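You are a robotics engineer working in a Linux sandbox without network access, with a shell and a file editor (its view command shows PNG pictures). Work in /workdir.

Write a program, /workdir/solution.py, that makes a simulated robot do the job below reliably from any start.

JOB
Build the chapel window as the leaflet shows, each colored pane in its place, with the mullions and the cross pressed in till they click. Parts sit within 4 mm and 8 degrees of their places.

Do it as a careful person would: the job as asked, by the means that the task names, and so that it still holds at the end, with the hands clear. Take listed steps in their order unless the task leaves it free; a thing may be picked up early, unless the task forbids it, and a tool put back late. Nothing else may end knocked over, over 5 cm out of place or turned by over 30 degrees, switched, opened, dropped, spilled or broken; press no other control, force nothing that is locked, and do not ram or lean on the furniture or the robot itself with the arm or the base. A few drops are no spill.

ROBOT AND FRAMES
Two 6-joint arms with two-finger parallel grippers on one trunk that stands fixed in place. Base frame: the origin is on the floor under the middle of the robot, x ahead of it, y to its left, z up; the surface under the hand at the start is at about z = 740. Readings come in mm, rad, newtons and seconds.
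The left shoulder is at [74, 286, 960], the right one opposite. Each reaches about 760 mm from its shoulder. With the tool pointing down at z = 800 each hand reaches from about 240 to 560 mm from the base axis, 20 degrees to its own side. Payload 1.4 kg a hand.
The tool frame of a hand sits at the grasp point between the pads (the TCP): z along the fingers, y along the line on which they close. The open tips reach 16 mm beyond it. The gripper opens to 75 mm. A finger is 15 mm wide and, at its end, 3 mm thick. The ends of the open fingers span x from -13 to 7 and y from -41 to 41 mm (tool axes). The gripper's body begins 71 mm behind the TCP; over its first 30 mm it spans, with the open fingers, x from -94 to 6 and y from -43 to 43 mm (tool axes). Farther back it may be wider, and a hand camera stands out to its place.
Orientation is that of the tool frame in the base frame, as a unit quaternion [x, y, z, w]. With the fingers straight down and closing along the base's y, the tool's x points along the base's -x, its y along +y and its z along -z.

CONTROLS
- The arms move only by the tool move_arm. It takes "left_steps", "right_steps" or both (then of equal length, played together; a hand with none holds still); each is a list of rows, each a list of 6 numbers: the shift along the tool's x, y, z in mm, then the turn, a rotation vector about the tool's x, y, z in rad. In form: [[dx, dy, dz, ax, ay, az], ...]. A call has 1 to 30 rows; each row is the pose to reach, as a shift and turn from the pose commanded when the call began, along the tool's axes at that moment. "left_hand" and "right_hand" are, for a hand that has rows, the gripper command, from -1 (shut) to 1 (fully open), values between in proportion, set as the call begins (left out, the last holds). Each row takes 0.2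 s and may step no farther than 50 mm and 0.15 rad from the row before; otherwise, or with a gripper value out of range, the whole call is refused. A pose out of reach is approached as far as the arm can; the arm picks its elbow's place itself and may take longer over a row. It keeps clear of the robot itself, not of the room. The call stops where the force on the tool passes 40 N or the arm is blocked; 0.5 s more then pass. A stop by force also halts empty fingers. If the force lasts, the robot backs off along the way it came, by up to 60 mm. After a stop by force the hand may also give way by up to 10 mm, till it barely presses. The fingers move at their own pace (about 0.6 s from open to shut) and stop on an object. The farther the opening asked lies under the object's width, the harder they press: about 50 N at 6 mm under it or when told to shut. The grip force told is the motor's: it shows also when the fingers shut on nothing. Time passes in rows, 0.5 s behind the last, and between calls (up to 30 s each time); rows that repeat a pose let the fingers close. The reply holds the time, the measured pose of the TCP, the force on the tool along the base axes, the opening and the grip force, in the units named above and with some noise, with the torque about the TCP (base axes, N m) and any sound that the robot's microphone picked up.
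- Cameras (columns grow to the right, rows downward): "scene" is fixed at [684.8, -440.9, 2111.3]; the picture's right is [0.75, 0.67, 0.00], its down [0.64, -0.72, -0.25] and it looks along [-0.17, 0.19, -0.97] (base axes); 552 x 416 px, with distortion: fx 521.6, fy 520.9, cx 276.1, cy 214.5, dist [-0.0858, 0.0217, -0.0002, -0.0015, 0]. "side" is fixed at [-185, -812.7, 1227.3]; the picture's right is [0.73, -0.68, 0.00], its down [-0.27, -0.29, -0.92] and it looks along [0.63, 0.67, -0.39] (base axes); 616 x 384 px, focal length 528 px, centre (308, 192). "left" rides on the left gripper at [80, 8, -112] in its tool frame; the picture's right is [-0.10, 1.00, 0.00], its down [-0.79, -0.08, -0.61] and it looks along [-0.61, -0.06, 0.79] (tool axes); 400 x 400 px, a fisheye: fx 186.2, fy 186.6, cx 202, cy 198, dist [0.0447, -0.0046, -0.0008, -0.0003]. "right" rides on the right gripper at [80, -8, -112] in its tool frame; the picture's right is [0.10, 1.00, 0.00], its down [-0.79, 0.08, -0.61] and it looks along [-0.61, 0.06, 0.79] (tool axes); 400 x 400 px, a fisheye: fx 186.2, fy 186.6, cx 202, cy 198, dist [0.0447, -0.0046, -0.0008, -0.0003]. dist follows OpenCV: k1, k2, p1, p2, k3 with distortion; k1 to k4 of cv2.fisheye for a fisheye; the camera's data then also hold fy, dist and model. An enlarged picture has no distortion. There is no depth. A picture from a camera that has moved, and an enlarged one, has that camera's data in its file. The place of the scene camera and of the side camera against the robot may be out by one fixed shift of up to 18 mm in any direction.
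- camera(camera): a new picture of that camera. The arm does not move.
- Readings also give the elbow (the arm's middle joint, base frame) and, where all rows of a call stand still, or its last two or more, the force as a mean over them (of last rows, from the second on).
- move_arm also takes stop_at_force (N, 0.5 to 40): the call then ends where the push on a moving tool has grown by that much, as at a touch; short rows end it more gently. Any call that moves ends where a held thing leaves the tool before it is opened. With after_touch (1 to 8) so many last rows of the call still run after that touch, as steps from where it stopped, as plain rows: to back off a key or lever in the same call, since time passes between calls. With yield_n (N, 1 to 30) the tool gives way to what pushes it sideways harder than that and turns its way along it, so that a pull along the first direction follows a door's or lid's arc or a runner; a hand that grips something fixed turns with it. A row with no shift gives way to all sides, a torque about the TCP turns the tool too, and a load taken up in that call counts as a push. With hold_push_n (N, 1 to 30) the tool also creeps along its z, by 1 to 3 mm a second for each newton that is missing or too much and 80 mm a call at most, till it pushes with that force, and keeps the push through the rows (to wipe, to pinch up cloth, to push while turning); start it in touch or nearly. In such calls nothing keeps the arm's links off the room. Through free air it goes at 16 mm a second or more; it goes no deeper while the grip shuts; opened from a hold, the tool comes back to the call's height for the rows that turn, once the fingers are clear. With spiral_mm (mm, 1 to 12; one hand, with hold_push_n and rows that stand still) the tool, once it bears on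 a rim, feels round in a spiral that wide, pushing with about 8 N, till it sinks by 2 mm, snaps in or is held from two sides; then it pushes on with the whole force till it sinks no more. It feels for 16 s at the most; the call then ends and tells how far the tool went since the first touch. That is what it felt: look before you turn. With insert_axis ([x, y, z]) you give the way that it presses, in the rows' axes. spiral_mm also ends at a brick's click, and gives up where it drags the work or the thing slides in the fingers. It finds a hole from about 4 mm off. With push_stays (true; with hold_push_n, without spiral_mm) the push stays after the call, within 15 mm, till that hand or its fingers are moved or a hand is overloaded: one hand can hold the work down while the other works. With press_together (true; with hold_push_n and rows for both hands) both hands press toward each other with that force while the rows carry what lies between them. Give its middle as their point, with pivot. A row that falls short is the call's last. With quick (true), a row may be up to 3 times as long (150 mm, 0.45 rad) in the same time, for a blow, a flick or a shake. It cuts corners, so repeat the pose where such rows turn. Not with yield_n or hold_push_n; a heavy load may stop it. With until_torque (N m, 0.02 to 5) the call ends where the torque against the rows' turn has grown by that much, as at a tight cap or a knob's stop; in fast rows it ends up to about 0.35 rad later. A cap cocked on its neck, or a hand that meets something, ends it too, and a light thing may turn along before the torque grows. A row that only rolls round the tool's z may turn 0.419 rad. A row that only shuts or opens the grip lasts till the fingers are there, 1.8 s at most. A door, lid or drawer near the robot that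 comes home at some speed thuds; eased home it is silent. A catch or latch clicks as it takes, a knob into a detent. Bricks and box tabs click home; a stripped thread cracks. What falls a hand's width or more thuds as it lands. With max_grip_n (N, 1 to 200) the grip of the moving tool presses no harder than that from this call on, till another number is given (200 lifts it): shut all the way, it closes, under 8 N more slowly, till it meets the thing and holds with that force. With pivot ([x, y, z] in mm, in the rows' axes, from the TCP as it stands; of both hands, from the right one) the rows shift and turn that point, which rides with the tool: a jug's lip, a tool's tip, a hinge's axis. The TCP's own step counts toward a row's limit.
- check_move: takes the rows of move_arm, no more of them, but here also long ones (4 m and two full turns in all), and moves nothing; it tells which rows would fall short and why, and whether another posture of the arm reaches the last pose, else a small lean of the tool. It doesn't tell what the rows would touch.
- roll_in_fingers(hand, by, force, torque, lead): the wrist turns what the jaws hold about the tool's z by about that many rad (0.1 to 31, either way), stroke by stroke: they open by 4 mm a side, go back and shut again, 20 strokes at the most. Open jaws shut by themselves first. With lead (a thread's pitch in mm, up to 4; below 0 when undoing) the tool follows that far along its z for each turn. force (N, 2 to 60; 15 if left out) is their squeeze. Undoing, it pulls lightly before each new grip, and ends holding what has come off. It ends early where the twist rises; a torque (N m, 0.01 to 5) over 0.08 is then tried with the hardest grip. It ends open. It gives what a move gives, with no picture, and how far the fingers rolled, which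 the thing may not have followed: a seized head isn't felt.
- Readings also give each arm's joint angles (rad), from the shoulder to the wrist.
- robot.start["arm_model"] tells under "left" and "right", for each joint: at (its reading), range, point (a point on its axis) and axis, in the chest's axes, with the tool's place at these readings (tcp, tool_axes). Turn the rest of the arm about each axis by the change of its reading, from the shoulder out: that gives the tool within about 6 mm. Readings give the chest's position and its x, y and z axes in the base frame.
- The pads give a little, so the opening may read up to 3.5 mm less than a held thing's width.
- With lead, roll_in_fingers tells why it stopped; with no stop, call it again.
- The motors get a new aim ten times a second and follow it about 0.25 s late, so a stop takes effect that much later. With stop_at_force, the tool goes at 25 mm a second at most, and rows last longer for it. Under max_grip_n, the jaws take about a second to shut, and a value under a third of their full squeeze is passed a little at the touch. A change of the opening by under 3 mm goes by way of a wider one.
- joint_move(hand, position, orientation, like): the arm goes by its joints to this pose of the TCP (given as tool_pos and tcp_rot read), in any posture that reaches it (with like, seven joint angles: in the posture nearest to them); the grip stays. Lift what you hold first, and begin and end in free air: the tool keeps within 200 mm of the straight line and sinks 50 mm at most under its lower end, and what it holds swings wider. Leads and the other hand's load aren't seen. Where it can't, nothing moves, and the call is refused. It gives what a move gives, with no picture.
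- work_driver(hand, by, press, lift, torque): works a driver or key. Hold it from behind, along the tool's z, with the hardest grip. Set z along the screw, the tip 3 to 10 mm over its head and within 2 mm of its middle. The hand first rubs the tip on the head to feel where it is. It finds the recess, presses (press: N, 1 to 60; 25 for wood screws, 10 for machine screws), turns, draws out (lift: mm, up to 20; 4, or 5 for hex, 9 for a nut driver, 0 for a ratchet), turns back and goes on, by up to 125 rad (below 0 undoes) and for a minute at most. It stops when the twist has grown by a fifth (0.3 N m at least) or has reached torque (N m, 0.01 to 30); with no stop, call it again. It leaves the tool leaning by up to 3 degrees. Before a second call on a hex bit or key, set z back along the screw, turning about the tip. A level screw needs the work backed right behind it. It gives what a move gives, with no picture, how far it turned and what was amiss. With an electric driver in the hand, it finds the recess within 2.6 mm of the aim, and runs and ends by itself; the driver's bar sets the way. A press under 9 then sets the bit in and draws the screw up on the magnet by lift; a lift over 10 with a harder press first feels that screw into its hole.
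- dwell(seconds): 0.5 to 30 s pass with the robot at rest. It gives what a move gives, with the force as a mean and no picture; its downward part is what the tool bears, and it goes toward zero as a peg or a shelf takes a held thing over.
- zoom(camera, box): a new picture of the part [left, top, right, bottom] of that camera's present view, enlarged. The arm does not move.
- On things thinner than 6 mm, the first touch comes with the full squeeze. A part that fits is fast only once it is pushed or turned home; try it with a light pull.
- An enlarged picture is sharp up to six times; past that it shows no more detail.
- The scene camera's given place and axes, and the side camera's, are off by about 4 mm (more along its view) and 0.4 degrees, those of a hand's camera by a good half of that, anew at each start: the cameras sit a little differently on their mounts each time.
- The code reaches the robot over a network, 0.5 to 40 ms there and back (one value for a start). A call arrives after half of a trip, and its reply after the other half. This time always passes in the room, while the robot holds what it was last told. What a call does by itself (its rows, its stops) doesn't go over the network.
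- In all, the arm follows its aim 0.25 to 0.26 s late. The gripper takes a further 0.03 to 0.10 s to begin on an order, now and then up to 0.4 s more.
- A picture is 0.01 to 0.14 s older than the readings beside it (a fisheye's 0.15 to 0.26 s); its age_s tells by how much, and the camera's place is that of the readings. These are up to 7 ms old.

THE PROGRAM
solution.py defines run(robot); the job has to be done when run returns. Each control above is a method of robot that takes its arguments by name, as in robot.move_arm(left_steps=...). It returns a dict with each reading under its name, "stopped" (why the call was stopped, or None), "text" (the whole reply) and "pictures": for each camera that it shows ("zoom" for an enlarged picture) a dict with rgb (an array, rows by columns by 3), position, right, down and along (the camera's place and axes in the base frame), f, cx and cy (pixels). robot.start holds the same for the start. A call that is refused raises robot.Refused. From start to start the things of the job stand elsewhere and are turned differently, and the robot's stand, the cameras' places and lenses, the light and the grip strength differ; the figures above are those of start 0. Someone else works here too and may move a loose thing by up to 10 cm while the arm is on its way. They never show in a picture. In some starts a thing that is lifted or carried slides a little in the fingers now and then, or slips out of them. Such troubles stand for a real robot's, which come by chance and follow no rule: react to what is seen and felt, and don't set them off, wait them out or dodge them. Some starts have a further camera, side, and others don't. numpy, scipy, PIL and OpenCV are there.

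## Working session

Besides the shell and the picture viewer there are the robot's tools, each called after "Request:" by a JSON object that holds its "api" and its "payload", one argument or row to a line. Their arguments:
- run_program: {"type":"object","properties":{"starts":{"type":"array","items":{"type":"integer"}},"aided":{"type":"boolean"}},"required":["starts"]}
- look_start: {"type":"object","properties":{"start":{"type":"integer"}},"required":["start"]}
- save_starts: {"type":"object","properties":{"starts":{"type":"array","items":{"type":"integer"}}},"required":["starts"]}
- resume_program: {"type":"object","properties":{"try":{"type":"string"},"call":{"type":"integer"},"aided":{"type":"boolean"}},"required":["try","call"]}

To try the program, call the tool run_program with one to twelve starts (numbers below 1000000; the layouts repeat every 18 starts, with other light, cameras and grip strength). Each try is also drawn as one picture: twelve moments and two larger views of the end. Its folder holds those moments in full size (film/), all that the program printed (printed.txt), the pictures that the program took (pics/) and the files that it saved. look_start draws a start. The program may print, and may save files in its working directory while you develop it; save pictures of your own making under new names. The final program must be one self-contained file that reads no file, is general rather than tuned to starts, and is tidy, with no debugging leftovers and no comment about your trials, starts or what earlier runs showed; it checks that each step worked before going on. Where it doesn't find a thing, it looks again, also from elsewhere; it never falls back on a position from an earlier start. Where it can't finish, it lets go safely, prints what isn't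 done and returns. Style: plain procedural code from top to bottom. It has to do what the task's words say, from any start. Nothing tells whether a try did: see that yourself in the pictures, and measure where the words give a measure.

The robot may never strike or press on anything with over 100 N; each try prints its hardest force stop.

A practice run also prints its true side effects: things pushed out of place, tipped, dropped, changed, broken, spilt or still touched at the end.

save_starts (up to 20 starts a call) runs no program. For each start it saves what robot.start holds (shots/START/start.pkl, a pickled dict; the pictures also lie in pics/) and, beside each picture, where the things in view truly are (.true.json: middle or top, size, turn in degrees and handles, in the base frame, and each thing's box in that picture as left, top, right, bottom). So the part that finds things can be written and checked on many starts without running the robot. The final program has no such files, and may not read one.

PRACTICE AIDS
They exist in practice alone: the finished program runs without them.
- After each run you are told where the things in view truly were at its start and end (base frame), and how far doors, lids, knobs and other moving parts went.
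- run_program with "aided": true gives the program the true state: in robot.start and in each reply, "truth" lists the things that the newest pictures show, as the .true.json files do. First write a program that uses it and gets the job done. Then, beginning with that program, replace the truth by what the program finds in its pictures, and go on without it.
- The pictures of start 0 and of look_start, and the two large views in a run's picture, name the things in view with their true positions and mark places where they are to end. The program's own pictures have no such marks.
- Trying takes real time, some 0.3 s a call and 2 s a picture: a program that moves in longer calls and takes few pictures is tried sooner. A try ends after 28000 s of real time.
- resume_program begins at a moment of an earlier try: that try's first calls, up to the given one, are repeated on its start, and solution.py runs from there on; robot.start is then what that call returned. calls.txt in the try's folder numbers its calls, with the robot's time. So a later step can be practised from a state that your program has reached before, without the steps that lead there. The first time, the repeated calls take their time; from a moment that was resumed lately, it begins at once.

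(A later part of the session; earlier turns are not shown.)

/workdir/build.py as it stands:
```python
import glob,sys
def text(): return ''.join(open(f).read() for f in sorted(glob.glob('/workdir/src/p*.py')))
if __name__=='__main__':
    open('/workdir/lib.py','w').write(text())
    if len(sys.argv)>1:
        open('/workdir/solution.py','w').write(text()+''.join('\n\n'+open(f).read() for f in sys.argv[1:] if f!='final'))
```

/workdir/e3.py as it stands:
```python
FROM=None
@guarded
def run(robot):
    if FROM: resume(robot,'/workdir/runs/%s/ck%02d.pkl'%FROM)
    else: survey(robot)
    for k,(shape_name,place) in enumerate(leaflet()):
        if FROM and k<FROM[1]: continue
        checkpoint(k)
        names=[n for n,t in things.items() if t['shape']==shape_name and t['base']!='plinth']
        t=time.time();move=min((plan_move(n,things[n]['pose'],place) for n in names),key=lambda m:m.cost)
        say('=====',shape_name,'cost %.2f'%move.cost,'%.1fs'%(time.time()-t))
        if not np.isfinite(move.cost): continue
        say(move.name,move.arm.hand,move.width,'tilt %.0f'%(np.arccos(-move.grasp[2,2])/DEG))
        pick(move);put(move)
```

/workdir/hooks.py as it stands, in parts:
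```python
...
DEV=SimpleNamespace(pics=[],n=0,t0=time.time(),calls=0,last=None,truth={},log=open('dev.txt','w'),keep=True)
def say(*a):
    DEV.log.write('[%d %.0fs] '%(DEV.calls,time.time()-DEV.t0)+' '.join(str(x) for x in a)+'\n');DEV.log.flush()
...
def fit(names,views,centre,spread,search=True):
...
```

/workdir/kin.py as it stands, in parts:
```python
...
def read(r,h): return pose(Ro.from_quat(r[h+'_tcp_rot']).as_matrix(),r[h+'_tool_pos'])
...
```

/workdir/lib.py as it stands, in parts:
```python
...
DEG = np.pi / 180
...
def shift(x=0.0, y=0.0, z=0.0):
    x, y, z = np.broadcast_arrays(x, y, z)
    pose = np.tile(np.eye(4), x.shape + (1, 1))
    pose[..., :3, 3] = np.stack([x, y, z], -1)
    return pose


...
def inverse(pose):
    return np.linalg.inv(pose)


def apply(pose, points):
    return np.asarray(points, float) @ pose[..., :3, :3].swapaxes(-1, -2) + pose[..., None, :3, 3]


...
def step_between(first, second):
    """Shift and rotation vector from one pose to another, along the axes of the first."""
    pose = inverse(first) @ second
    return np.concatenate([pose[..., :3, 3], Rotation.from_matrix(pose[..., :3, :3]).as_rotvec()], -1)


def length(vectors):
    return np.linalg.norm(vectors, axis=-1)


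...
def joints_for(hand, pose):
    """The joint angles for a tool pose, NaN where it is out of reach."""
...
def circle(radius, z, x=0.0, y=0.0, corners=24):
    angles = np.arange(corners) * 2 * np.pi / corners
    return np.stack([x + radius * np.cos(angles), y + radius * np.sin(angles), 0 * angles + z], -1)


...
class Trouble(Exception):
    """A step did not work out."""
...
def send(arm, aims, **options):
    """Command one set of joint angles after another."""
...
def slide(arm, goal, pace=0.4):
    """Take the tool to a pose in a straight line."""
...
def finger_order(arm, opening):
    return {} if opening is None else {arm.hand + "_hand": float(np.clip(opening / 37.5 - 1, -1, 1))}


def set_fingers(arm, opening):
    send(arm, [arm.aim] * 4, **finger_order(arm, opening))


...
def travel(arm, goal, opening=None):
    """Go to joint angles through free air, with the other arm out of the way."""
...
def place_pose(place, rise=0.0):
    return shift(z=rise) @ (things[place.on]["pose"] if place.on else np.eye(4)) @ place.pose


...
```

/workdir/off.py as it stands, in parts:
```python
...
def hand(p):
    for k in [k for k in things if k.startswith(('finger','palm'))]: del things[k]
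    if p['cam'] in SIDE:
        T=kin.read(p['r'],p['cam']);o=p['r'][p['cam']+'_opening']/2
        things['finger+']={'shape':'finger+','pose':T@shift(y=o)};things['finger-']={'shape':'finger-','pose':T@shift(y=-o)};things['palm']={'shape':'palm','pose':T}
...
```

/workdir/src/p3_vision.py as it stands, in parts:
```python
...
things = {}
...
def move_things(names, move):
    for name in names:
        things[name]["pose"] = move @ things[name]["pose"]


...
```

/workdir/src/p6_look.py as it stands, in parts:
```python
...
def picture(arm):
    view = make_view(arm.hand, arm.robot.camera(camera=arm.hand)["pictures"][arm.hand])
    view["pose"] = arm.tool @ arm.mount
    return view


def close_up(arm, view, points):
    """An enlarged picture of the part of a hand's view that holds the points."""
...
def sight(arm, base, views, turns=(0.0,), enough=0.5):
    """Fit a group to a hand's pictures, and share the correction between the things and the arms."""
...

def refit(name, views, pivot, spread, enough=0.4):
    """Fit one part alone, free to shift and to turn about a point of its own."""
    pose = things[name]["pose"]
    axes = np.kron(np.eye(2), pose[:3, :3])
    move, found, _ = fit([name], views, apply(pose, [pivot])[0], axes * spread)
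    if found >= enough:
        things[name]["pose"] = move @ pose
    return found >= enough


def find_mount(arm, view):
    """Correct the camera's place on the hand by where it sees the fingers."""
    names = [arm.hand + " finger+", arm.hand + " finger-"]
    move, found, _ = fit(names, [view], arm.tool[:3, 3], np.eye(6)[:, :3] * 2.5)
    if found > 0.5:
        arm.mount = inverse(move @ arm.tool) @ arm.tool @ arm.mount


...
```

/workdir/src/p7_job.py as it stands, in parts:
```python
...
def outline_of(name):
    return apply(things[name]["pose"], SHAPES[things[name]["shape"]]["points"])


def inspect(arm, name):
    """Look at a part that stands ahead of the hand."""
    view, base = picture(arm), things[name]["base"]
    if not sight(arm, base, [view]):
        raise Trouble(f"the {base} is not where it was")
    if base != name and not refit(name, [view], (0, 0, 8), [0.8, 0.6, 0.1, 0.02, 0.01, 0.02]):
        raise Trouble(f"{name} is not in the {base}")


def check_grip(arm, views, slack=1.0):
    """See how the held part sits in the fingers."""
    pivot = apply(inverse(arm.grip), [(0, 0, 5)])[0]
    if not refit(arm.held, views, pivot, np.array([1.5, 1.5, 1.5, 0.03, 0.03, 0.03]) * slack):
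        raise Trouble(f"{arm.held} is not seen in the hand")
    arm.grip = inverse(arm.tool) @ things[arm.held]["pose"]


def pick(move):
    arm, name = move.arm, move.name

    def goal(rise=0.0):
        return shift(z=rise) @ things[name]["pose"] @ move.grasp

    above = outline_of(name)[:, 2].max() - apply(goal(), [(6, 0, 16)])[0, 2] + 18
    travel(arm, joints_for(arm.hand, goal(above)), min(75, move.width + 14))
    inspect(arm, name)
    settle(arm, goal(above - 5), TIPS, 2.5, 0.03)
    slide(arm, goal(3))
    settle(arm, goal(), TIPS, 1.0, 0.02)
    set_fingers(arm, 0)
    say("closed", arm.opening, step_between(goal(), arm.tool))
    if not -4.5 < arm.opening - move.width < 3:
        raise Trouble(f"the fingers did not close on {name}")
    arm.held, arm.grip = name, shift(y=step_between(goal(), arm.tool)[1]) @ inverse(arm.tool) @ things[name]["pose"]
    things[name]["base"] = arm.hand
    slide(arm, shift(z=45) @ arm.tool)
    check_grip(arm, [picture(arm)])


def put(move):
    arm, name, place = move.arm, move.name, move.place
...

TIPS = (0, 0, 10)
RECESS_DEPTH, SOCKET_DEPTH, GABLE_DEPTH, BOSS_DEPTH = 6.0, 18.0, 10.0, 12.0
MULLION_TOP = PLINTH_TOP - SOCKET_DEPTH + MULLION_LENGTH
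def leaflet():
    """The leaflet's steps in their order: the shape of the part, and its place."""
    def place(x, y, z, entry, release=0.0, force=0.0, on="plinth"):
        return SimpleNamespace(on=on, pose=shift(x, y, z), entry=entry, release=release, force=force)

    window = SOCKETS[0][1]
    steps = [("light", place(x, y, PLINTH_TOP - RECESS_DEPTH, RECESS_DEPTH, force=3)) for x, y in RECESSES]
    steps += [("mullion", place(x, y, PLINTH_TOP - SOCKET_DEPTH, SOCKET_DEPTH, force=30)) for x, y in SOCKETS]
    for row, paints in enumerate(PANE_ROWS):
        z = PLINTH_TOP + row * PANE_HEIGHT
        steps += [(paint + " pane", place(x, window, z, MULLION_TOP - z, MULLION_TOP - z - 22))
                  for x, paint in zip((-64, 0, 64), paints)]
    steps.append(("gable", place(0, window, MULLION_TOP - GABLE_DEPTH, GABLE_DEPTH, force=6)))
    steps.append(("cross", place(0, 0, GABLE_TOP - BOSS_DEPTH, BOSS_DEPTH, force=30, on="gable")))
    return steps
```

View /workdir/v/a.png

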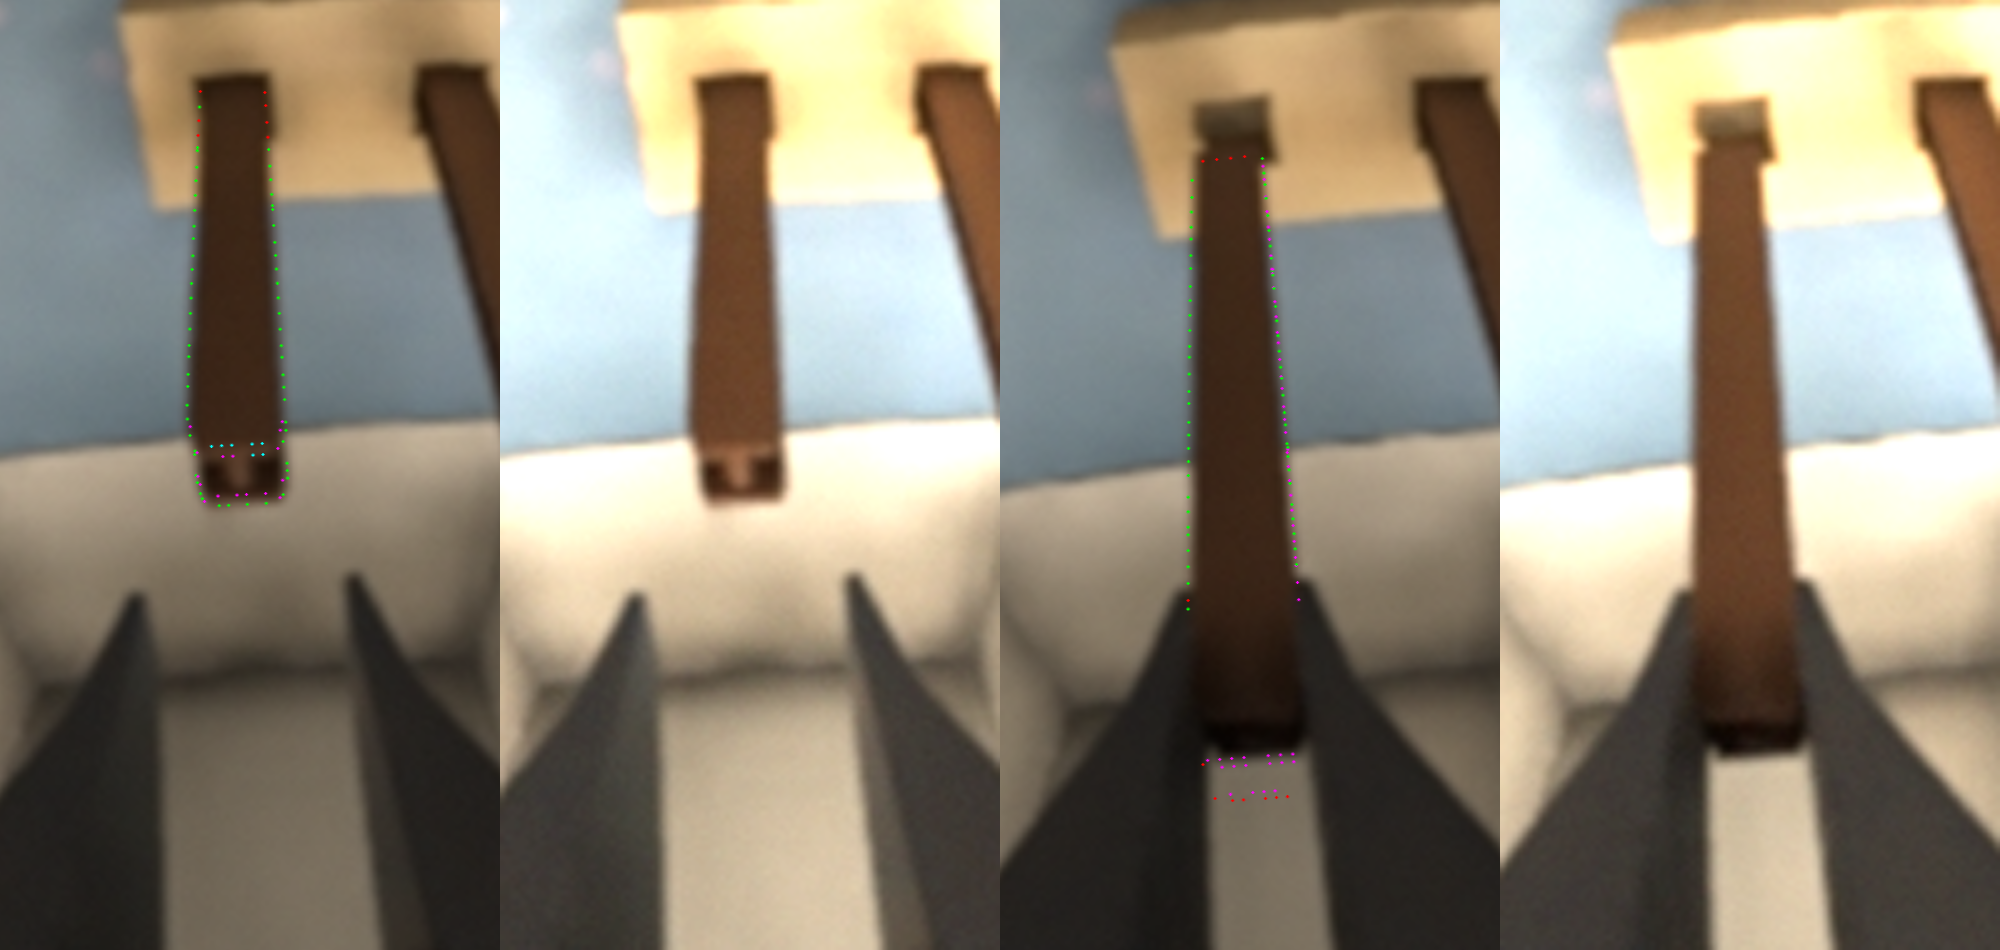

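```bash
cd /workdir
python3 - <<'EOF'
import re
p='src/p6_look.py';s=open(p).read()
old=s[s.index('def refit('):s.index('def find_mount(')]
new='''def refit(name, views, frame, spreads, enough=0.4):
    """Fit one part alone, free to shift and turn in a frame; a wider spread has to fit clearly better."""
    axes, best, most = np.kron(np.eye(2), frame[:3, :3]), None, enough - 0.04
    for spread in spreads:
        move, found, _ = fit([name], views, frame[:3, 3], axes * spread)
        if found > most + 0.04:
            best, most = move, found
        if most > 0.95:
            break
    if best is not None:
        move_things([name], best)
    return best is not None


'''
s=s.replace(old,new);open(p,'w').write(s)
p='src/p7_job.py';s=open(p).read()
old=s[s.index('def inspect('):s.index('TIPS = (0, 0, 10)')]
new='''def inspect(arm, name):
    """Look at a part that stands ahead of the hand."""
    view, base = picture(arm), things[name]["base"]
    if not sight(arm, base, [view]):
        raise Trouble(f"the {base} is not where it was")
    if base != name and not refit(name, [view], things[name]["pose"] @ shift(z=8), [(0.8, 0.6, 0.1, 0.02, 0.01, 0.02)]):
        raise Trouble(f"{name} is not in the {base}")


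def check_grip(arm, views):
    """See how the held part sits in the fingers: it may have slid or swung between the pads."""
    if not refit(arm.held, views, arm.tool @ shift(z=5), [(1, 1, 1, 0.02, 0.02, 0.02), (5, 1, 6, 0.02, 0.06, 0.02)]):
        raise Trouble(f"{arm.held} is not seen in the hand")
    arm.grip = inverse(arm.tool) @ things[arm.held]["pose"]


def pick(move):
    arm, name = move.arm, move.name

    def goal(rise=0.0):
        return shift(z=rise) @ things[name]["pose"] @ move.grasp

    above = outline_of(name)[:, 2].max() - apply(goal(), [(6, 0, 16)])[0, 2] + 18
    travel(arm, joints_for(arm.hand, goal(above)), min(75, move.width + 14))
    inspect(arm, name)
    settle(arm, goal(above - 5), TIPS, 2.5, 0.03)
    slide(arm, goal(3))
    settle(arm, goal(), TIPS, 1.0, 0.02)
    set_fingers(arm, 0)
    say("closed", arm.opening, step_between(goal(), arm.tool))
    if not -4.5 < arm.opening - move.width < 3:
        raise Trouble(f"the fingers did not close on {name}")
    arm.held, arm.grip = name, shift(y=step_between(goal(), arm.tool)[1]) @ inverse(arm.tool) @ things[name]["pose"]
    things[name]["base"] = arm.hand
    slide(arm, shift(z=45) @ arm.tool)
    check_grip(arm, [picture(arm)])


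def put(move):
    arm, name, place = move.arm, move.name, move.place

    def goal(rise):
        return place_pose(place, rise) @ move.twist @ inverse(arm.grip)

    def miss():
        return apply(inverse(place_pose(place) @ move.twist) @ things[name]["pose"], [foot])[0] - foot

    def foot_in_tool():
        return apply(arm.grip, [foot])[0]

    def look():
        view = picture(arm)
        mouth = apply(place_pose(place, place.entry), circle(place.span, 0, corners=8))
        views = [view, close_up(arm, view, np.vstack([mouth, apply(things[name]["pose"], [foot])]))]
        check_grip(arm, views)
        if not sight(arm, "plinth", views):
            raise Trouble("the plinth is not where it was")
        say("look", miss() - [0, 0, place.entry])

    foot = apply(inverse(move.twist), [(0, 0, 0)])[0]
    travel(arm, joints_for(arm.hand, goal(place.entry + 25)))
    look()
    for attempt in range(4):
        settle(arm, goal(place.entry + 6), foot_in_tool(), 2.0, 0.025)
        look()
        settle(arm, goal(place.entry + 2), foot_in_tool(), 0.8, 0.02)
        say("over", miss() - [0, 0, place.entry], arm.force)
        for depth in (-2.0, -5.0):
            slide(arm, goal(max(place.entry + depth, -0.5)))
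            say("at", depth, miss() - [0, 0, place.entry], arm.force)
        if miss()[2] < place.entry - 2.5:
            break
    else:
        raise Trouble(f"{name} does not go in")
    arm.heard.clear()
    slide(arm, goal(place.release))
    say("down", miss(), arm.force)
    for push in np.arange(3, place.force + 1, 3):
        if "snap" in arm.heard:
            break
        drive(arm, [joints_for(arm.hand, goal(-1))], push)
        say("push", push, miss(), step_between(goal(0), arm.tool)[3:] / DEG, arm.force, arm.heard[-1])
    arm.held = None
    things[name].update(base="plinth", pose=place_pose(place) @ move.twist)
    send(arm, [arm.read + arm.sag] * 4, **finger_order(arm, move.width + 10))
    slide(arm, shift(z=50) @ arm.tool)
    view = picture(arm)
    sight(arm, "plinth", [view])
    before = things[name]["pose"]
    refit(name, [view, close_up(arm, view, outline_of(name))], before, [(1, 1, 3, 0.02, 0.02, 0.02)])
    say("placed", name, step_between(before, things[name]["pose"]))
    things[name]["pose"] = before


'''
s=s.replace(old,new)
s=s.replace('def place(x, y, z, entry, release=0.0, force=0.0, on="plinth"):','def place(x, y, z, entry, span, release=0.0, force=0.0, on="plinth"):').replace('entry=entry, release','entry=entry, span=span, release')
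s=s.replace('RECESS_DEPTH, force=3','RECESS_DEPTH, 25').replace('SOCKET_DEPTH, force=30','SOCKET_DEPTH, 25, force=15').replace('MULLION_TOP - z, MULLION_TOP - z - 22','MULLION_TOP - z, 42, MULLION_TOP - z - 22').replace('GABLE_DEPTH, force=6','GABLE_DEPTH, 110, force=6').replace('BOSS_DEPTH, force=30','BOSS_DEPTH, 22, force=15')
open(p,'w').write(s)
s=open('hooks.py').read()
s+='''
_settle=settle;_drive=drive
def settle(arm,goal,tip,*a,**k):
    DEV.goal=(goal,tip);DEV.trail=[]
    try: _settle(arm,goal,tip,*a,**k)
    finally: DEV.goal=None;say('    settle',a,' '.join(DEV.trail))
def drive(arm,*a,**k):
    _drive(arm,*a,**k)
    if getattr(DEV,'goal',None):
        g,t=DEV.goal;d=apply(arm.tool,[t])[0]-apply(g,[t])[0]
        DEV.trail.append('(%.1f %.1f %.1f|%.1f)'%(*d,length(step_between(g,arm.tool)[3:])/DEG))
'''
open('hooks.py','w').write(s)
EOF
sed -i "s/^FROM=.*/FROM=('018_start7',2)/" e3.py && python3 build.py hooks.py e3.py
```

```text
(no output)
```

Request:
{"api": "resume_program", "payload": {
  "try": "018_start7",
  "call": 87,
  "aided": true
}}

```text
start 7: the program ran to its end; ended at 937 s after 375 calls; force stops 0; side effects: none; picture: runs/019_start7/film.png
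truly, at the start (base frame, mm): window plinth middle [388.0, -7.0, 752.0], turned -95.0 degrees; flameless tea light middle [281.0, 317.0, 758.0], turned 64.0 degrees; flameless tea light middle [548.0, 62.0, 758.0], turned 148.0 degrees; green pane middle [363.0, -426.0, 766.0], turned -111.0 degrees; red pane middle [352.0, -261.0, 766.0], turned -111.0 degrees; green pane middle [455.0, -382.0, 766.0], turned -111.0 degrees; blue pane middle [297.0, -401.0, 766.0], turned -111.0 degrees; yellow pane middle [483.0, -312.0, 766.0], turned -111.0 degrees; blue pane middle [417.0, -287.0, 766.0], turned -111.0 degrees; purple pane middle [428.0, -452.0, 766.0], turned -111.0 degrees; white pane middle [390.0, -357.0, 766.0], turned -111.0 degrees; purple pane middle [325.0, -331.0, 766.0], turned -111.0 degrees; window gable middle [220.0, 3.0, 775.0], turned 103.0 degrees; grooved mullion middle [460.0, 394.0, 820.0], turned -91.0 degrees; grooved mullion middle [460.0, 338.0, 820.0], turned -91.0 degrees; grooved mullion middle [459.0, 282.0, 820.0], turned -91.0 degrees
truly, at the end (base frame, mm): window plinth middle [387.0, -8.0, 752.0], turned -95.0 degrees; flameless tea light middle [421.0, 40.0, 776.0], turned -92.0 degrees; flameless tea light middle [414.0, -60.0, 776.0], turned 93.0 degrees; green pane middle [354.0, -69.0, 784.0], turned -95.0 degrees; red pane middle [360.0, -5.0, 784.0], turned -95.0 degrees; green pane middle [365.0, 58.0, 784.0], turned -95.0 degrees; blue pane middle [354.0, -68.0, 824.0], turned -95.0 degrees; yellow pane middle [360.0, -5.0, 824.0], turned -96.0 degrees; blue pane middle [365.0, 58.0, 824.0], turned -95.0 degrees; purple pane middle [365.0, 57.0, 864.0], turned -95.0 degrees; white pane middle [360.0, -5.0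, 864.0], turned -96.0 degrees; purple pane middle [354.0, -70.0, 864.0], turned -95.0 degrees; window gable middle [360.0, -8.0, 921.0], turned 85.0 degrees; grooved mullion middle [351.0, -101.0, 822.0], turned -95.0 degrees; grooved mullion middle [357.0, -37.0, 823.0], turned -95.0 degrees; grooved mullion middle [362.0, 26.0, 823.0], turned -95.0 degrees
```

```bash
cd /workdir && cut -c1-230 runs/019_start7/dev.txt | head -230
```

```text
[87 168s] checkpoint 2 call 87
[87 169s] ===== mullion cost 0.03 0.5s
[87 169s] mullion 1 left 16 tilt 24
[90 182s]   fit#1 mullion rack 1 found 0.92 move [ 0.1  1.2 -0.8] [ 0.5  0.2 -0.6]
[90 182s]   fit#2 mullion 1 1 found 0.93 move [ 0.1 -0.1 -0. ] [ 0.2 -0.4 -1.7]
[91 185s]     settle (2.5, 0.03) (1.4 0.9 0.9|0.6)
[92 188s]     settle (1.0, 0.02) 
[93 191s] closed 15.3 [-0.77  0.33 -0.56 -0.    0.01 -0.  ]
[95 198s]   fit#3 mullion 1 1 found 0.83 move [ 2.1 -0.3  0.1] [-1.1 -2.  -1.6]
[95 198s]   fit#4 mullion 1 1 found 0.92 move [ 6.5 -1.  -8.4] [-0.9 -0.8  0.2]
[98 208s]   fit#5 mullion 1 2 found 0.93 move [ 0.3 -0.1  0.5] [ 0.6  2.9 -0.3]
[98 209s]   fit#6 mullion 1 2 found 0.93 move [ 1.4 -0.3  0.2] [ 0.7  3.3 -0.1]
[98 209s]   fit#7 plinth 2 found 0.96 move [ 0.6  3.4 -0. ] [0.2 0.  0.1]
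[98 209s] look [-3.51  5.19 27.41]
[100 218s]     settle (2.0, 0.025) (-0.3 1.0 3.6|0.2) (1.3 -0.7 -1.6|0.2)
[102 221s]   fit#8 mullion 1 2 found 0.86 move [ 0.2 -0.  -0. ] [ 0. -0.  0.]
[102 221s]   fit#9 mullion 1 2 found 0.86 move [ 0.7 -0.1 -0.3] [0.1 0.1 0.1]
[102 222s]   fit#10 plinth 2 found 0.94 move [2.3 0.8 1.2] [-0.  -0.2  0.2]
[102 222s] look [-1.44  0.12  3.31]
[104 231s]     settle (0.8, 0.02) (-1.1 1.5 -2.5|0.8) (0.0 -0.3 0.4|0.5)
[104 231s] over [-0.25 -0.07  2.42] [ 1.8 -1.2  0. ]
[105 234s] at -2.0 [-0.59 -0.34 -0.15] [-0.6  0.7 -0.1]
[106 238s] at -5.0 [-1.37 -0.43 -5.6 ] [ 0.7  0.1 -0.7]
[107 242s] down [-1.75 -1.08  0.52] [-2.5  0.7  0.4]
[108 245s]    !! move_arm snap None
[108 245s] push 3 [-1.51 -0.67 -0.91] [ 0.13 -0.05  0.  ] [ 0.5 -0.8  3.7] snap
[111 252s]   fit#11 plinth 1 found 0.97 move [-1.8 -1.  -1.4] [ 0.1  0.1 -0.1]
[112 255s]   fit#12 mullion 1 2 found 0.90 move [0.5 0.1 0.8] [ 0.1  0.5 -0.3]
[112 255s] placed mullion 1 [ 0.16 -0.47  0.78  0.01 -0.   -0.01]
[112 255s] checkpoint 3 call 112
[112 256s] ===== mullion cost 0.03 0.4s
[112 256s] mullion 2 left 16 tilt 24
[114 262s]   fit#13 mullion rack 1 found 0.95 move [ 0.8 -1.4  0.4] [ 0.2 -0.2 -0.1]
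[114 262s]   fit#14 mullion 2 1 found 0.88 move [ 0.1 -0.  -0. ] [ 0.2  0.1 -0.6]
[115 265s]     settle (2.5, 0.03) (-0.5 -0.1 0.1|0.1)
[116 267s]     settle (1.0, 0.02) 
[117 270s] closed 15.2 [-0.44 -0.11 -1.59  0.    0.    0.  ]
[119 277s]   fit#15 mullion 2 1 found 0.96 move [ 0.8 -0.4 -0.3] [ 0.3 -0.5 -1.3]
[122 289s]   fit#16 mullion 2 2 found 0.97 move [ 0.1 -0.1  0.3] [0.1 0.5 0.8]
[122 289s]   fit#17 plinth 2 found 0.92 move [1.  0.6 1.3] [-0.2  0.1  0.1]
[122 289s] look [-1.72  4.33 22.15]
[123 293s]     settle (2.0, 0.025) (-1.6 0.4 0.0|0.3)
[125 296s]   fit#18 mullion 2 2 found 0.93 move [ 0.2  0.  -0.3] [-0.1  0.   0.2]
[125 296s]   fit#19 mullion 2 2 found 0.94 move [ 0.9 -0.1 -0.7] [-0.   0.2  0.4]
[125 297s]   fit#20 plinth 2 found 0.90 move [-0.4 -0.8 -0.1] [-0.2  0.1  0.2]
[125 297s] look [0.92 1.07 5.86]
[128 305s]     settle (0.8, 0.02) (1.0 -0.8 0.2|0.3) (-1.0 1.2 -0.2|0.6) (-0.2 0.0 -0.1|0.4)
[128 305s] over [-0.01  0.23  1.91] [ 0.5  0.2 -0.6]
[129 307s] at -2.0 [ 0.5   0.76 -2.49] [ 0.8 -0.5  0.2]
[130 311s] at -5.0 [ 0.08 -0.27 -4.9 ] [ 0.1  0.7 -1. ]
[131 315s]    !! move_arm snap None
[131 315s] down [-0.3  -0.76  1.81] [-0.6 -0.9  1.3]
[134 321s]   fit#21 plinth 1 found 0.95 move [-0.9  1.  -1. ] [ 0.2  0.1 -0.1]
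[135 324s]   fit#22 mullion 2 2 found 0.94 move [-0.   0.2  1.3] [ 0.2  0.3 -0.3]
[135 324s] placed mullion 2 [ 0.19  0.03  1.3   0.01 -0.   -0.01]
[135 324s] checkpoint 4 call 135
[135 324s] ===== mullion cost 0.03 0.2s
[135 324s] mullion 3 left 16 tilt 24
[137 331s]   fit#23 mullion rack 1 found 0.95 move [-0.5  0.7 -1.7] [ 0.4  0.2 -0.1]
[137 331s]   fit#24 mullion 3 1 found 0.84 move [ 0.1 -0.  -0. ] [ 0.1  0.2 -1.2]
[138 332s]     settle (2.5, 0.03) (-0.6 1.0 -1.4|0.2)
[142 338s]     settle (1.0, 0.02) (1.3 -0.0 0.8|0.2) (1.1 0.2 0.6|0.2) (0.1 -0.4 0.5|0.5)
[143 341s] closed 15.4 [-0.61 -0.34 -0.31  0.    0.01  0.  ]
[145 346s]   fit#25 mullion 3 1 found 0.92 move [ 1.3 -0.4  0.5] [-0.4 -1.6 -1. ]
[145 347s]   fit#26 mullion 3 1 found 0.91 move [ 1.  -0.4  0.6] [-0.5 -2.6 -0.5]
[149 364s]   fit#27 mullion 3 2 found 0.95 move [-0.  -0.1  0.2] [0.5 1.5 0.4]
[149 364s]   fit#28 plinth 2 found 0.93 move [1.8 0.1 3.7] [-0.3 -0.1  0. ]
[149 364s] look [ 0.12  5.9  20.96]
[151 371s]     settle (2.0, 0.025) (-2.5 2.0 -2.3|0.6) (0.2 0.9 -0.2|0.2)
[153 373s]   fit#29 mullion 3 2 found 0.96 move [ 0.4 -0.  -0.2] [-0.1  0.1  0. ]
[153 374s]   fit#30 plinth 2 found 0.87 move [-1.9 -1.8 -1.7] [-0.2  0.2  0.1]
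[153 374s] look [ 2.72 -1.77  7.09]
[158 386s]     settle (0.8, 0.02) (1.0 -3.0 2.1|0.6) (-2.4 1.7 -2.0|0.9) (1.3 -1.9 1.6|0.5) (-0.7 0.7 -0.5|0.7) (-0.5 0.6 -0.5|0.6)
[158 386s] over [0.51 0.57 1.55] [ 0.1  0.  -0.8]
[159 388s] at -2.0 [-1.13 -1.64 -0.02] [ 3.1 -3.7  1.5]
[160 391s] at -5.0 [-0.09 -1.01 -3.62] [0.1 0.1 0.2]
[161 395s] down [-0.52 -1.33  3.22] [0.  0.1 1. ]
[162 399s]    !! move_arm snap None
[162 399s] push 3 [-0.32 -1.12  1.87] [ 0.06 -0.19  0.06] [ 2.4 -2.2  4.8] snap
[165 404s]   fit#31 plinth 1 found 0.97 move [-0.6  0.2 -0.2] [ 0.   0.1 -0.1]
[166 405s]   fit#32 mullion 3 2 found 0.94 move [ 0.4 -0.   1.2] [-0.   0.4  0. ]
[166 405s] placed mullion 3 [ 0.02 -0.44  1.22  0.01  0.    0.  ]
[166 405s] checkpoint 5 call 166
[166 405s] ===== mullion cost 0.21 0.1s
[166 405s] mullion 4 left 16 tilt 32
[168 411s]   fit#33 mullion rack 1 found 0.97 move [-1.2 -0.5 -2.4] [ 0.4  0.1 -0.1]
[168 411s]   fit#34 mullion 4 1 found 0.93 move [ 0.2  0.5 -0. ] [ 0.4  0.  -1.4]
[169 413s]     settle (2.5, 0.03) (0.3 0.5 -1.4|0.2)
[171 417s]     settle (1.0, 0.02) (-0.4 -0.2 -0.5|0.7)
[172 420s] closed 15.2 [ 0.41 -0.2   0.24  0.    0.01  0.  ]
[174 424s]   fit#35 mullion 4 1 found 0.88 move [ 1.1 -0.4  0. ] [-0.5 -1.2  0.3]
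[174 425s]   fit#36 mullion 4 1 found 0.95 move [  2.9  -0.7 -10.2] [-0.4 -0.8 -0.5]
[178 438s]   fit#37 mullion 4 2 found 0.95 move [-0.3  0.  -1.7] [ 0.5  2.8 -0.3]
[178 438s]   fit#38 plinth 2 found 0.92 move [1.1 0.3 2.7] [-0.4  0.1  0.2]
[178 438s] look [-4.57  9.12 23.33]
[180 444s]     settle (2.0, 0.025) (-2.0 0.8 -0.1|0.3) (1.6 0.6 0.7|0.5)
[182 446s]   fit#39 mullion 4 2 found 0.94 move [ 0.4 -0.1  0. ] [0.1 0.2 0.1]
[182 447s]   fit#40 mullion 4 2 found 0.96 move [ 1.5 -0.3 -0.2] [0.1 0.6 0.2]
[182 447s]   fit#41 plinth 2 found 0.90 move [-0.7 -1.  -1. ] [-0.2  0.2  0.2]
[182 448s] look [ 1.83 -1.69  7.37]
[186 457s]     settle (0.8, 0.02) (1.8 -4.0 5.3|0.7) (-0.2 0.2 2.3|0.5) (-0.6 -0.9 0.3|0.2) (-0.1 0.2 0.4|0.3)
[186 457s] over [0.23 0.08 2.4 ] [-0.5  2.5 -1.8]
[187 459s] at -2.0 [ 0.4   1.22 -2.18] [-1.5  1.1 -1.1]
[188 461s] at -5.0 [-1.4  -0.09 -3.12] [-2.   3.9  0.1]
[189 464s] down [-1.65 -0.27  2.86] [-1.7  1.2 -0.5]
[190 466s]    !! move_arm snap None
[190 466s] push 3 [-2.22 -0.69  1.56] [ 0.37 -0.23 -0.14] [-0.8  0.1  2.8] snap
[193 472s]   fit#42 plinth 1 found 0.89 move [-0.8 -0.5  0.3] [ 0.1  0.  -0.1]
[194 473s]   fit#43 mullion 4 2 found 0.92 move [0.2 0.  0.8] [ 0.1  0.2 -0.2]
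[194 473s] placed mullion 4 [ 0.07 -0.21  0.8   0.   -0.   -0.  ]
[194 473s] checkpoint 6 call 194
[194 473s] ===== green pane cost 0.20 0.1s
[194 473s] pane 2 right 56 tilt 32
[198 487s]   fit#44 pane rack 1 found 0.92 move [ 4.7 -3.3  1. ] [-0.1  0.4 -0.1]
[198 487s]   fit#45 pane 2 1 found 0.93 move [-0.1 -0.   0.1] [-0.1 -0.   0.3]
[199 489s]     settle (2.5, 0.03) (0.4 0.4 0.2|0.3)
[201 492s]     settle (1.0, 0.02) (-0.3 0.0 0.5|0.4)
[202 494s] closed 55.4 [-0.21  0.   -0.54  0.01  0.   -0.  ]
[204 498s]   fit#46 pane 2 1 found 1.00 move [-0.9  0.2  0.1] [-0.2 -0.3  0. ]
[208 509s]   fit#47 pane 2 2 found 0.97 move [-1.1  0.4  0.5] [-0.1 -0.6 -0.3]
[208 509s]   fit#48 plinth 2 found 0.93 move [-4.5  3.2  2. ] [0.6 0.3 0.1]
[208 509s] look [-1.91 -3.84 23.23]
[210 514s]     settle (2.0, 0.025) (-0.8 -2.2 -2.9|0.8) (0.1 0.5 -0.0|0.2)
[212 516s]   fit#49 pane 2 2 found 0.97 move [-0.1  0.1  0. ] [-0.1 -0.1 -0.2]
[212 517s]   fit#50 plinth 2 found 0.92 move [ 0.7 -1.1 -0.1] [-0.2  0.  -0.1]
[212 517s] look [1.07 0.8  6.26]
[213 520s]     settle (0.8, 0.02) (-0.4 0.4 0.2|0.6)
[213 520s] over [0.32 0.45 2.22] [ 0.8 -0.1 -1. ]
[214 523s] at -2.0 [ 0.35  2.46 -2.76] [0.9 1.6 0.6]
[215 525s]    !! move_arm pop, pop None
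[215 525s] at -5.0 [-1.04  0.48 -5.49] [1.1 2.3 0.5]
[216 528s] down [ -0.42   0.91 108.8 ] [-0.8  0.2  0.1]
[219 532s]   fit#51 plinth 1 found 0.97 move [-0.6  1.3  0.1] [ 0.1 -0.   0.1]
[220 533s]   fit#52 pane 2 2 found 1.00 move [-0.3  0.   0.5] [ 0.  -0.1 -0. ]
[220 534s] placed pane 2 [ 0.    0.31  0.52 -0.   -0.   -0.  ]
[220 534s] checkpoint 7 call 220
[220 534s] ===== red pane cost 0.03 0.1s
[220 534s] pane 9 right 56 tilt 24
[222 539s]   fit#53 pane rack 1 found 0.93 move [-3.6 -1.4 -2.6] [-0.3  0.6  0. ]
[222 539s]   fit#54 pane 9 1 found 0.95 move [-0.1  0.6  0. ] [-0.   0.   0.2]
[222 539s]     settle (2.5, 0.03) 
[226 544s]     settle (1.0, 0.02) (-2.1 -0.7 -1.9|0.6) (1.4 -0.1 3.3|0.5) (0.6 -0.2 -1.4|0.1)
[227 546s] closed 55.3 [ 0.2  -0.07  1.54 -0.    0.    0.  ]
[229 550s]   fit#55 pane 9 1 found 1.00 move [ 0.1 -0.   0.2] [-0.1 -1.2 -0.2]
[232 557s]   fit#56 pane 9 2 found 0.97 move [-0.8  0.3  0.5] [-0.1 -0.5 -0.2]
[232 557s]   fit#57 plinth 2 found 0.90 move [1.9 2.1 2.8] [ 0.5 -0.2 -0.1]
[232 557s] look [-1.51  0.09 24.25]
[235 563s]     settle (2.0, 0.025) (-3.4 -0.1 -2.9|0.4) (1.0 2.9 2.2|0.8) (0.9 0.9 2.2|0.5)
[237 565s]   fit#58 pane 9 2 found 0.98 move [0.1 0.1 0. ] [-0.2  0.3 -0.3]
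[237 566s]   fit#59 plinth 2 found 0.90 move [-1.1  2.2  0.1] [0.1 0.  0. ]
[237 566s] look [-0.82 -1.96  8.1 ]
[238 568s]     settle (0.8, 0.02) (0.2 -0.3 0.1|0.3)
[238 568s] over [-0.29 -0.28  2.07] [1.3 0.9 0.8]
[239 570s] at -2.0 [-0.47 -0.66 -0.9 ] [3.  0.8 0.6]
[240 573s] at -5.0 [-1.75 -0.77 -6.1 ] [0.5 0.8 0.2]
[241 576s]    !! move_arm pop None
[241 576s] down [ -0.23  -0.69 110.02] [ 0.4  0.6 -1.4]
[244 582s]   fit#60 plinth 1 found 0.93 move [ 1.7 -3.5 -0.3] [-0.2  0.  -0.2]
[245 583s]   fit#61 pane 9 2 found 0.99 move [ 0.2 -0.   0.3] [-0.2 -0.2  0.2]
[245 583s] placed pane 9 [ 0.   -0.23  0.27 -0.    0.    0.  ]
[245 583s] checkpoint 8 call 245
[245 583s] ===== green pane cost 0.03 0.1s
[245 583s] pane 4 right 56 tilt 24
[247 589s]   fit#62 pane rack 1 found 0.91 move [-2.5 -0.8 -3.3] [-0.2  0.6  0. ]
[247 589s]   fit#63 pane 4 1 found 0.95 move [-0.  -0.2  0. ] [0.2 0.5 0.4]
[248 590s]     settle (2.5, 0.03) (1.1 -0.7 1.0|0.7)
[252 595s]     settle (1.0, 0.02) (-2.5 0.6 -1.1|0.5) (1.2 0.2 -0.3|0.4) (0.5 -0.0 -0.4|0.2)
[253 596s] closed 55.3 [-0.21  0.16  0.57 -0.   -0.    0.  ]
[255 600s]   fit#64 pane 4 1 found 1.00 move [-0.3  0.   1.3] [-0.2 -1.5  0.2]
[258 611s]   fit#65 pane 4 2 found 0.97 move [-1.1  0.4  0.6] [-0.4 -0.4 -0.3]
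[258 611s]   fit#66 plinth 2 found 0.89 move [-0.2  4.7  3.2] [ 0.6 -0.1  0.1]
[258 611s] look [-3.59 -0.28 23.19]
[259 615s]     settle (2.0, 0.025) (-0.9 -0.3 1.2|0.3)
[261 617s]   fit#67 pane 4 2 found 0.97 move [-0.   0.1  0.2] [-0.2  0.2 -0.3]
[261 617s]   fit#68 plinth 2 found 0.90 move [0.5 0.3 0.7] [-0.1 -0.1 -0. ]
[261 617s] look [-1.06  1.05  6.59]
[263 623s]     settle (0.8, 0.02) (0.4 1.2 2.1|0.3) (-0.4 0.3 -0.6|0.4)
[263 623s] over [0.26 0.45 1.39] [1.4 0.8 0.9]
[264 626s]    !! move_arm pop None
[264 626s] at -2.0 [-1.35 -0.04 -3.49] [ 1.1  0.8 -0.6]
[265 629s] at -5.0 [-1.28  0.93 -8.55] [-1.  -1.9 -2. ]
[266 633s]    !! move_arm snap None
[266 633s] down [ -1.11   0.76 109.28] [ 0.7 -0.9  0.8]
[267 634s]    !! move_arm thud None
[269 638s]   fit#69 plinth 1 found 0.88 move [-0.4 -1.5 -1. ] [-0.1  0.1 -0.1]
[270 640s]   fit#70 pane 4 2 found 1.00 move [-0.1  0.   0.7] [ 0.1 -0.1 -0.3]
[270 640s] placed pane 4 [ 0.    0.09  0.66 -0.   -0.   -0.01]
[270 640s] checkpoint 9 call 270
[270 640s] ===== blue pane cost 0.23 0.1s
[270 640s] pane 6 right 56 tilt 32
[272 645s]   fit#71 pane rack 1 found 0.96 move [-1.6  1.3 -0.4] [-0.   0.1 -0.1]
[272 645s]   fit#72 pane 6 1 found 0.89 move [0.1 0.2 0. ] [-0.3 -0.1  0.2]
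[272 645s]     settle (2.5, 0.03) 
[276 652s]     settle (1.0, 0.02) (0.2 -1.3 -0.8|0.2) (0.3 -1.3 0.2|0.2) (0.1 0.1 0.2|0.2)
[277 654s] closed 55.3 [-0.25 -0.27 -0.19 -0.   -0.   -0.  ]
[279 660s]   fit#73 pane 6 1 found 1.00 move [-0.5  0.4 -1. ] [-0.3 -0.4 -0.2]
[282 671s]   fit#74 pane 6 2 found 0.97 move [-1.2  0.3  0.5] [-0.1 -0.5 -0.2]
[282 672s]   fit#75 plinth 2 found 0.92 move [1.6 1.5 2. ] [ 0.5  0.1 -0.1]
[282 672s] look [-0.2   2.15 24.74]
[284 678s]     settle (2.0, 0.025) (-0.7 -2.0 -1.5|0.4) (-0.6 -0.9 -0.7|0.1)
[286 680s]   fit#76 pane 6 2 found 0.95 move [-0.1  0.   0. ] [-0.  -0.2  0. ]
[286 681s]   fit#77 plinth 2 found 0.93 move [-1.1  1.8  0.5] [-0.  -0.1  0.1]
[286 681s] look [-2.63 -1.36  4.9 ]
[290 692s]     settle (0.8, 0.02) (1.7 2.3 3.1|1.0) (-0.9 -1.5 -1.6|0.7) (-0.4 -0.9 -0.7|0.6) (-0.0 -0.1 0.1|0.6)
[290 692s] over [-0.1   0.    2.12] [ 0.1 -0.4 -0.5]
[291 694s] at -2.0 [-0.49 -0.4  -1.8 ] [ 1.  -0.2 -0.2]
[292 696s] at -5.0 [-1.54 -0.42 -5.59] [-0.2  0.  -1.1]
[293 698s] down [-0.26  0.29 70.45] [-1.8 -1.9 -1.9]
[296 703s]   fit#78 plinth 1 found 0.96 move [ 1.2 -1.5  0.3] [-0.  -0.  -0.1]
[297 705s]   fit#79 pane 6 2 found 1.00 move [0.  0.  0.5] [ 0.  -0.6 -0.1]
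[297 705s] placed pane 6 [ 0.   -0.01  0.5  -0.01 -0.   -0.  ]
[297 705s] checkpoint 10 call 297
[297 705s] ===== yellow pane cost 0.03 0.1s
[297 705s] pane 3 right 56 tilt 24
[299 710s]   fit#80 pane rack 1 found 0.92 move [-3.9  1.4 -3.3] [0.  0.9 0.1]
[299 710s]   fit#81 pane 3 1 found 0.97 move [0.1 0.2 0. ] [-0.   0.1 -0.1]
[300 712s]     settle (2.5, 0.03) (0.7 -0.1 0.7|0.3)
[302 714s]     settle (1.0, 0.02) (0.2 0.2 1.3|0.2)
[303 716s] closed 55.4 [-0.61  0.24 -1.17  0.    0.   -0.  ]
[305 720s]   fit#82 pane 3 1 found 0.93 move [ 1.2 -0.5  1.5] [0.2 1.3 0.6]
[305 720s]   fit#83 pane 3 1 found 0.93 move [ 1.7 -0.8  1.3] [0.7 1.9 0.7]
[308 728s]   fit#84 pane 3 2 found 0.97 move [-1.4  0.4  0.5] [-0.5 -2.9 -0.5]
[308 729s]   fit#85 plinth 2 found 0.90 move [2.5 1.2 2.6] [ 0.4 -0.2 -0. ]
[308 729s] look [ 0.11  0.78 22.85]
[309 733s]     settle (2.0, 0.025) (-0.8 -0.9 -0.4|0.2)
[311 735s]   fit#86 pane 3 2 found 0.97 move [-0.  -0.1  0.1] [0.2 0.  0.1]
[311 737s]   fit#87 plinth 2 found 0.93 move [-0.8  2.1  1.9] [ 0.1 -0.1  0.1]
[311 737s] look [-2.71 -0.44  3.79]
[316 749s]     settle (0.8, 0.02) (-0.2 -1.4 -0.4|0.6) (0.2 -1.6 -0.5|0.3) (1.8 2.5 -0.1|0.7) (-1.3 -1.0 -0.6|0.4) (0.0 0.6 -0.3|0.3)
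[316 749s] over [0.63 0.02 1.7 ] [-0.3 -0.6 -1.2]
```

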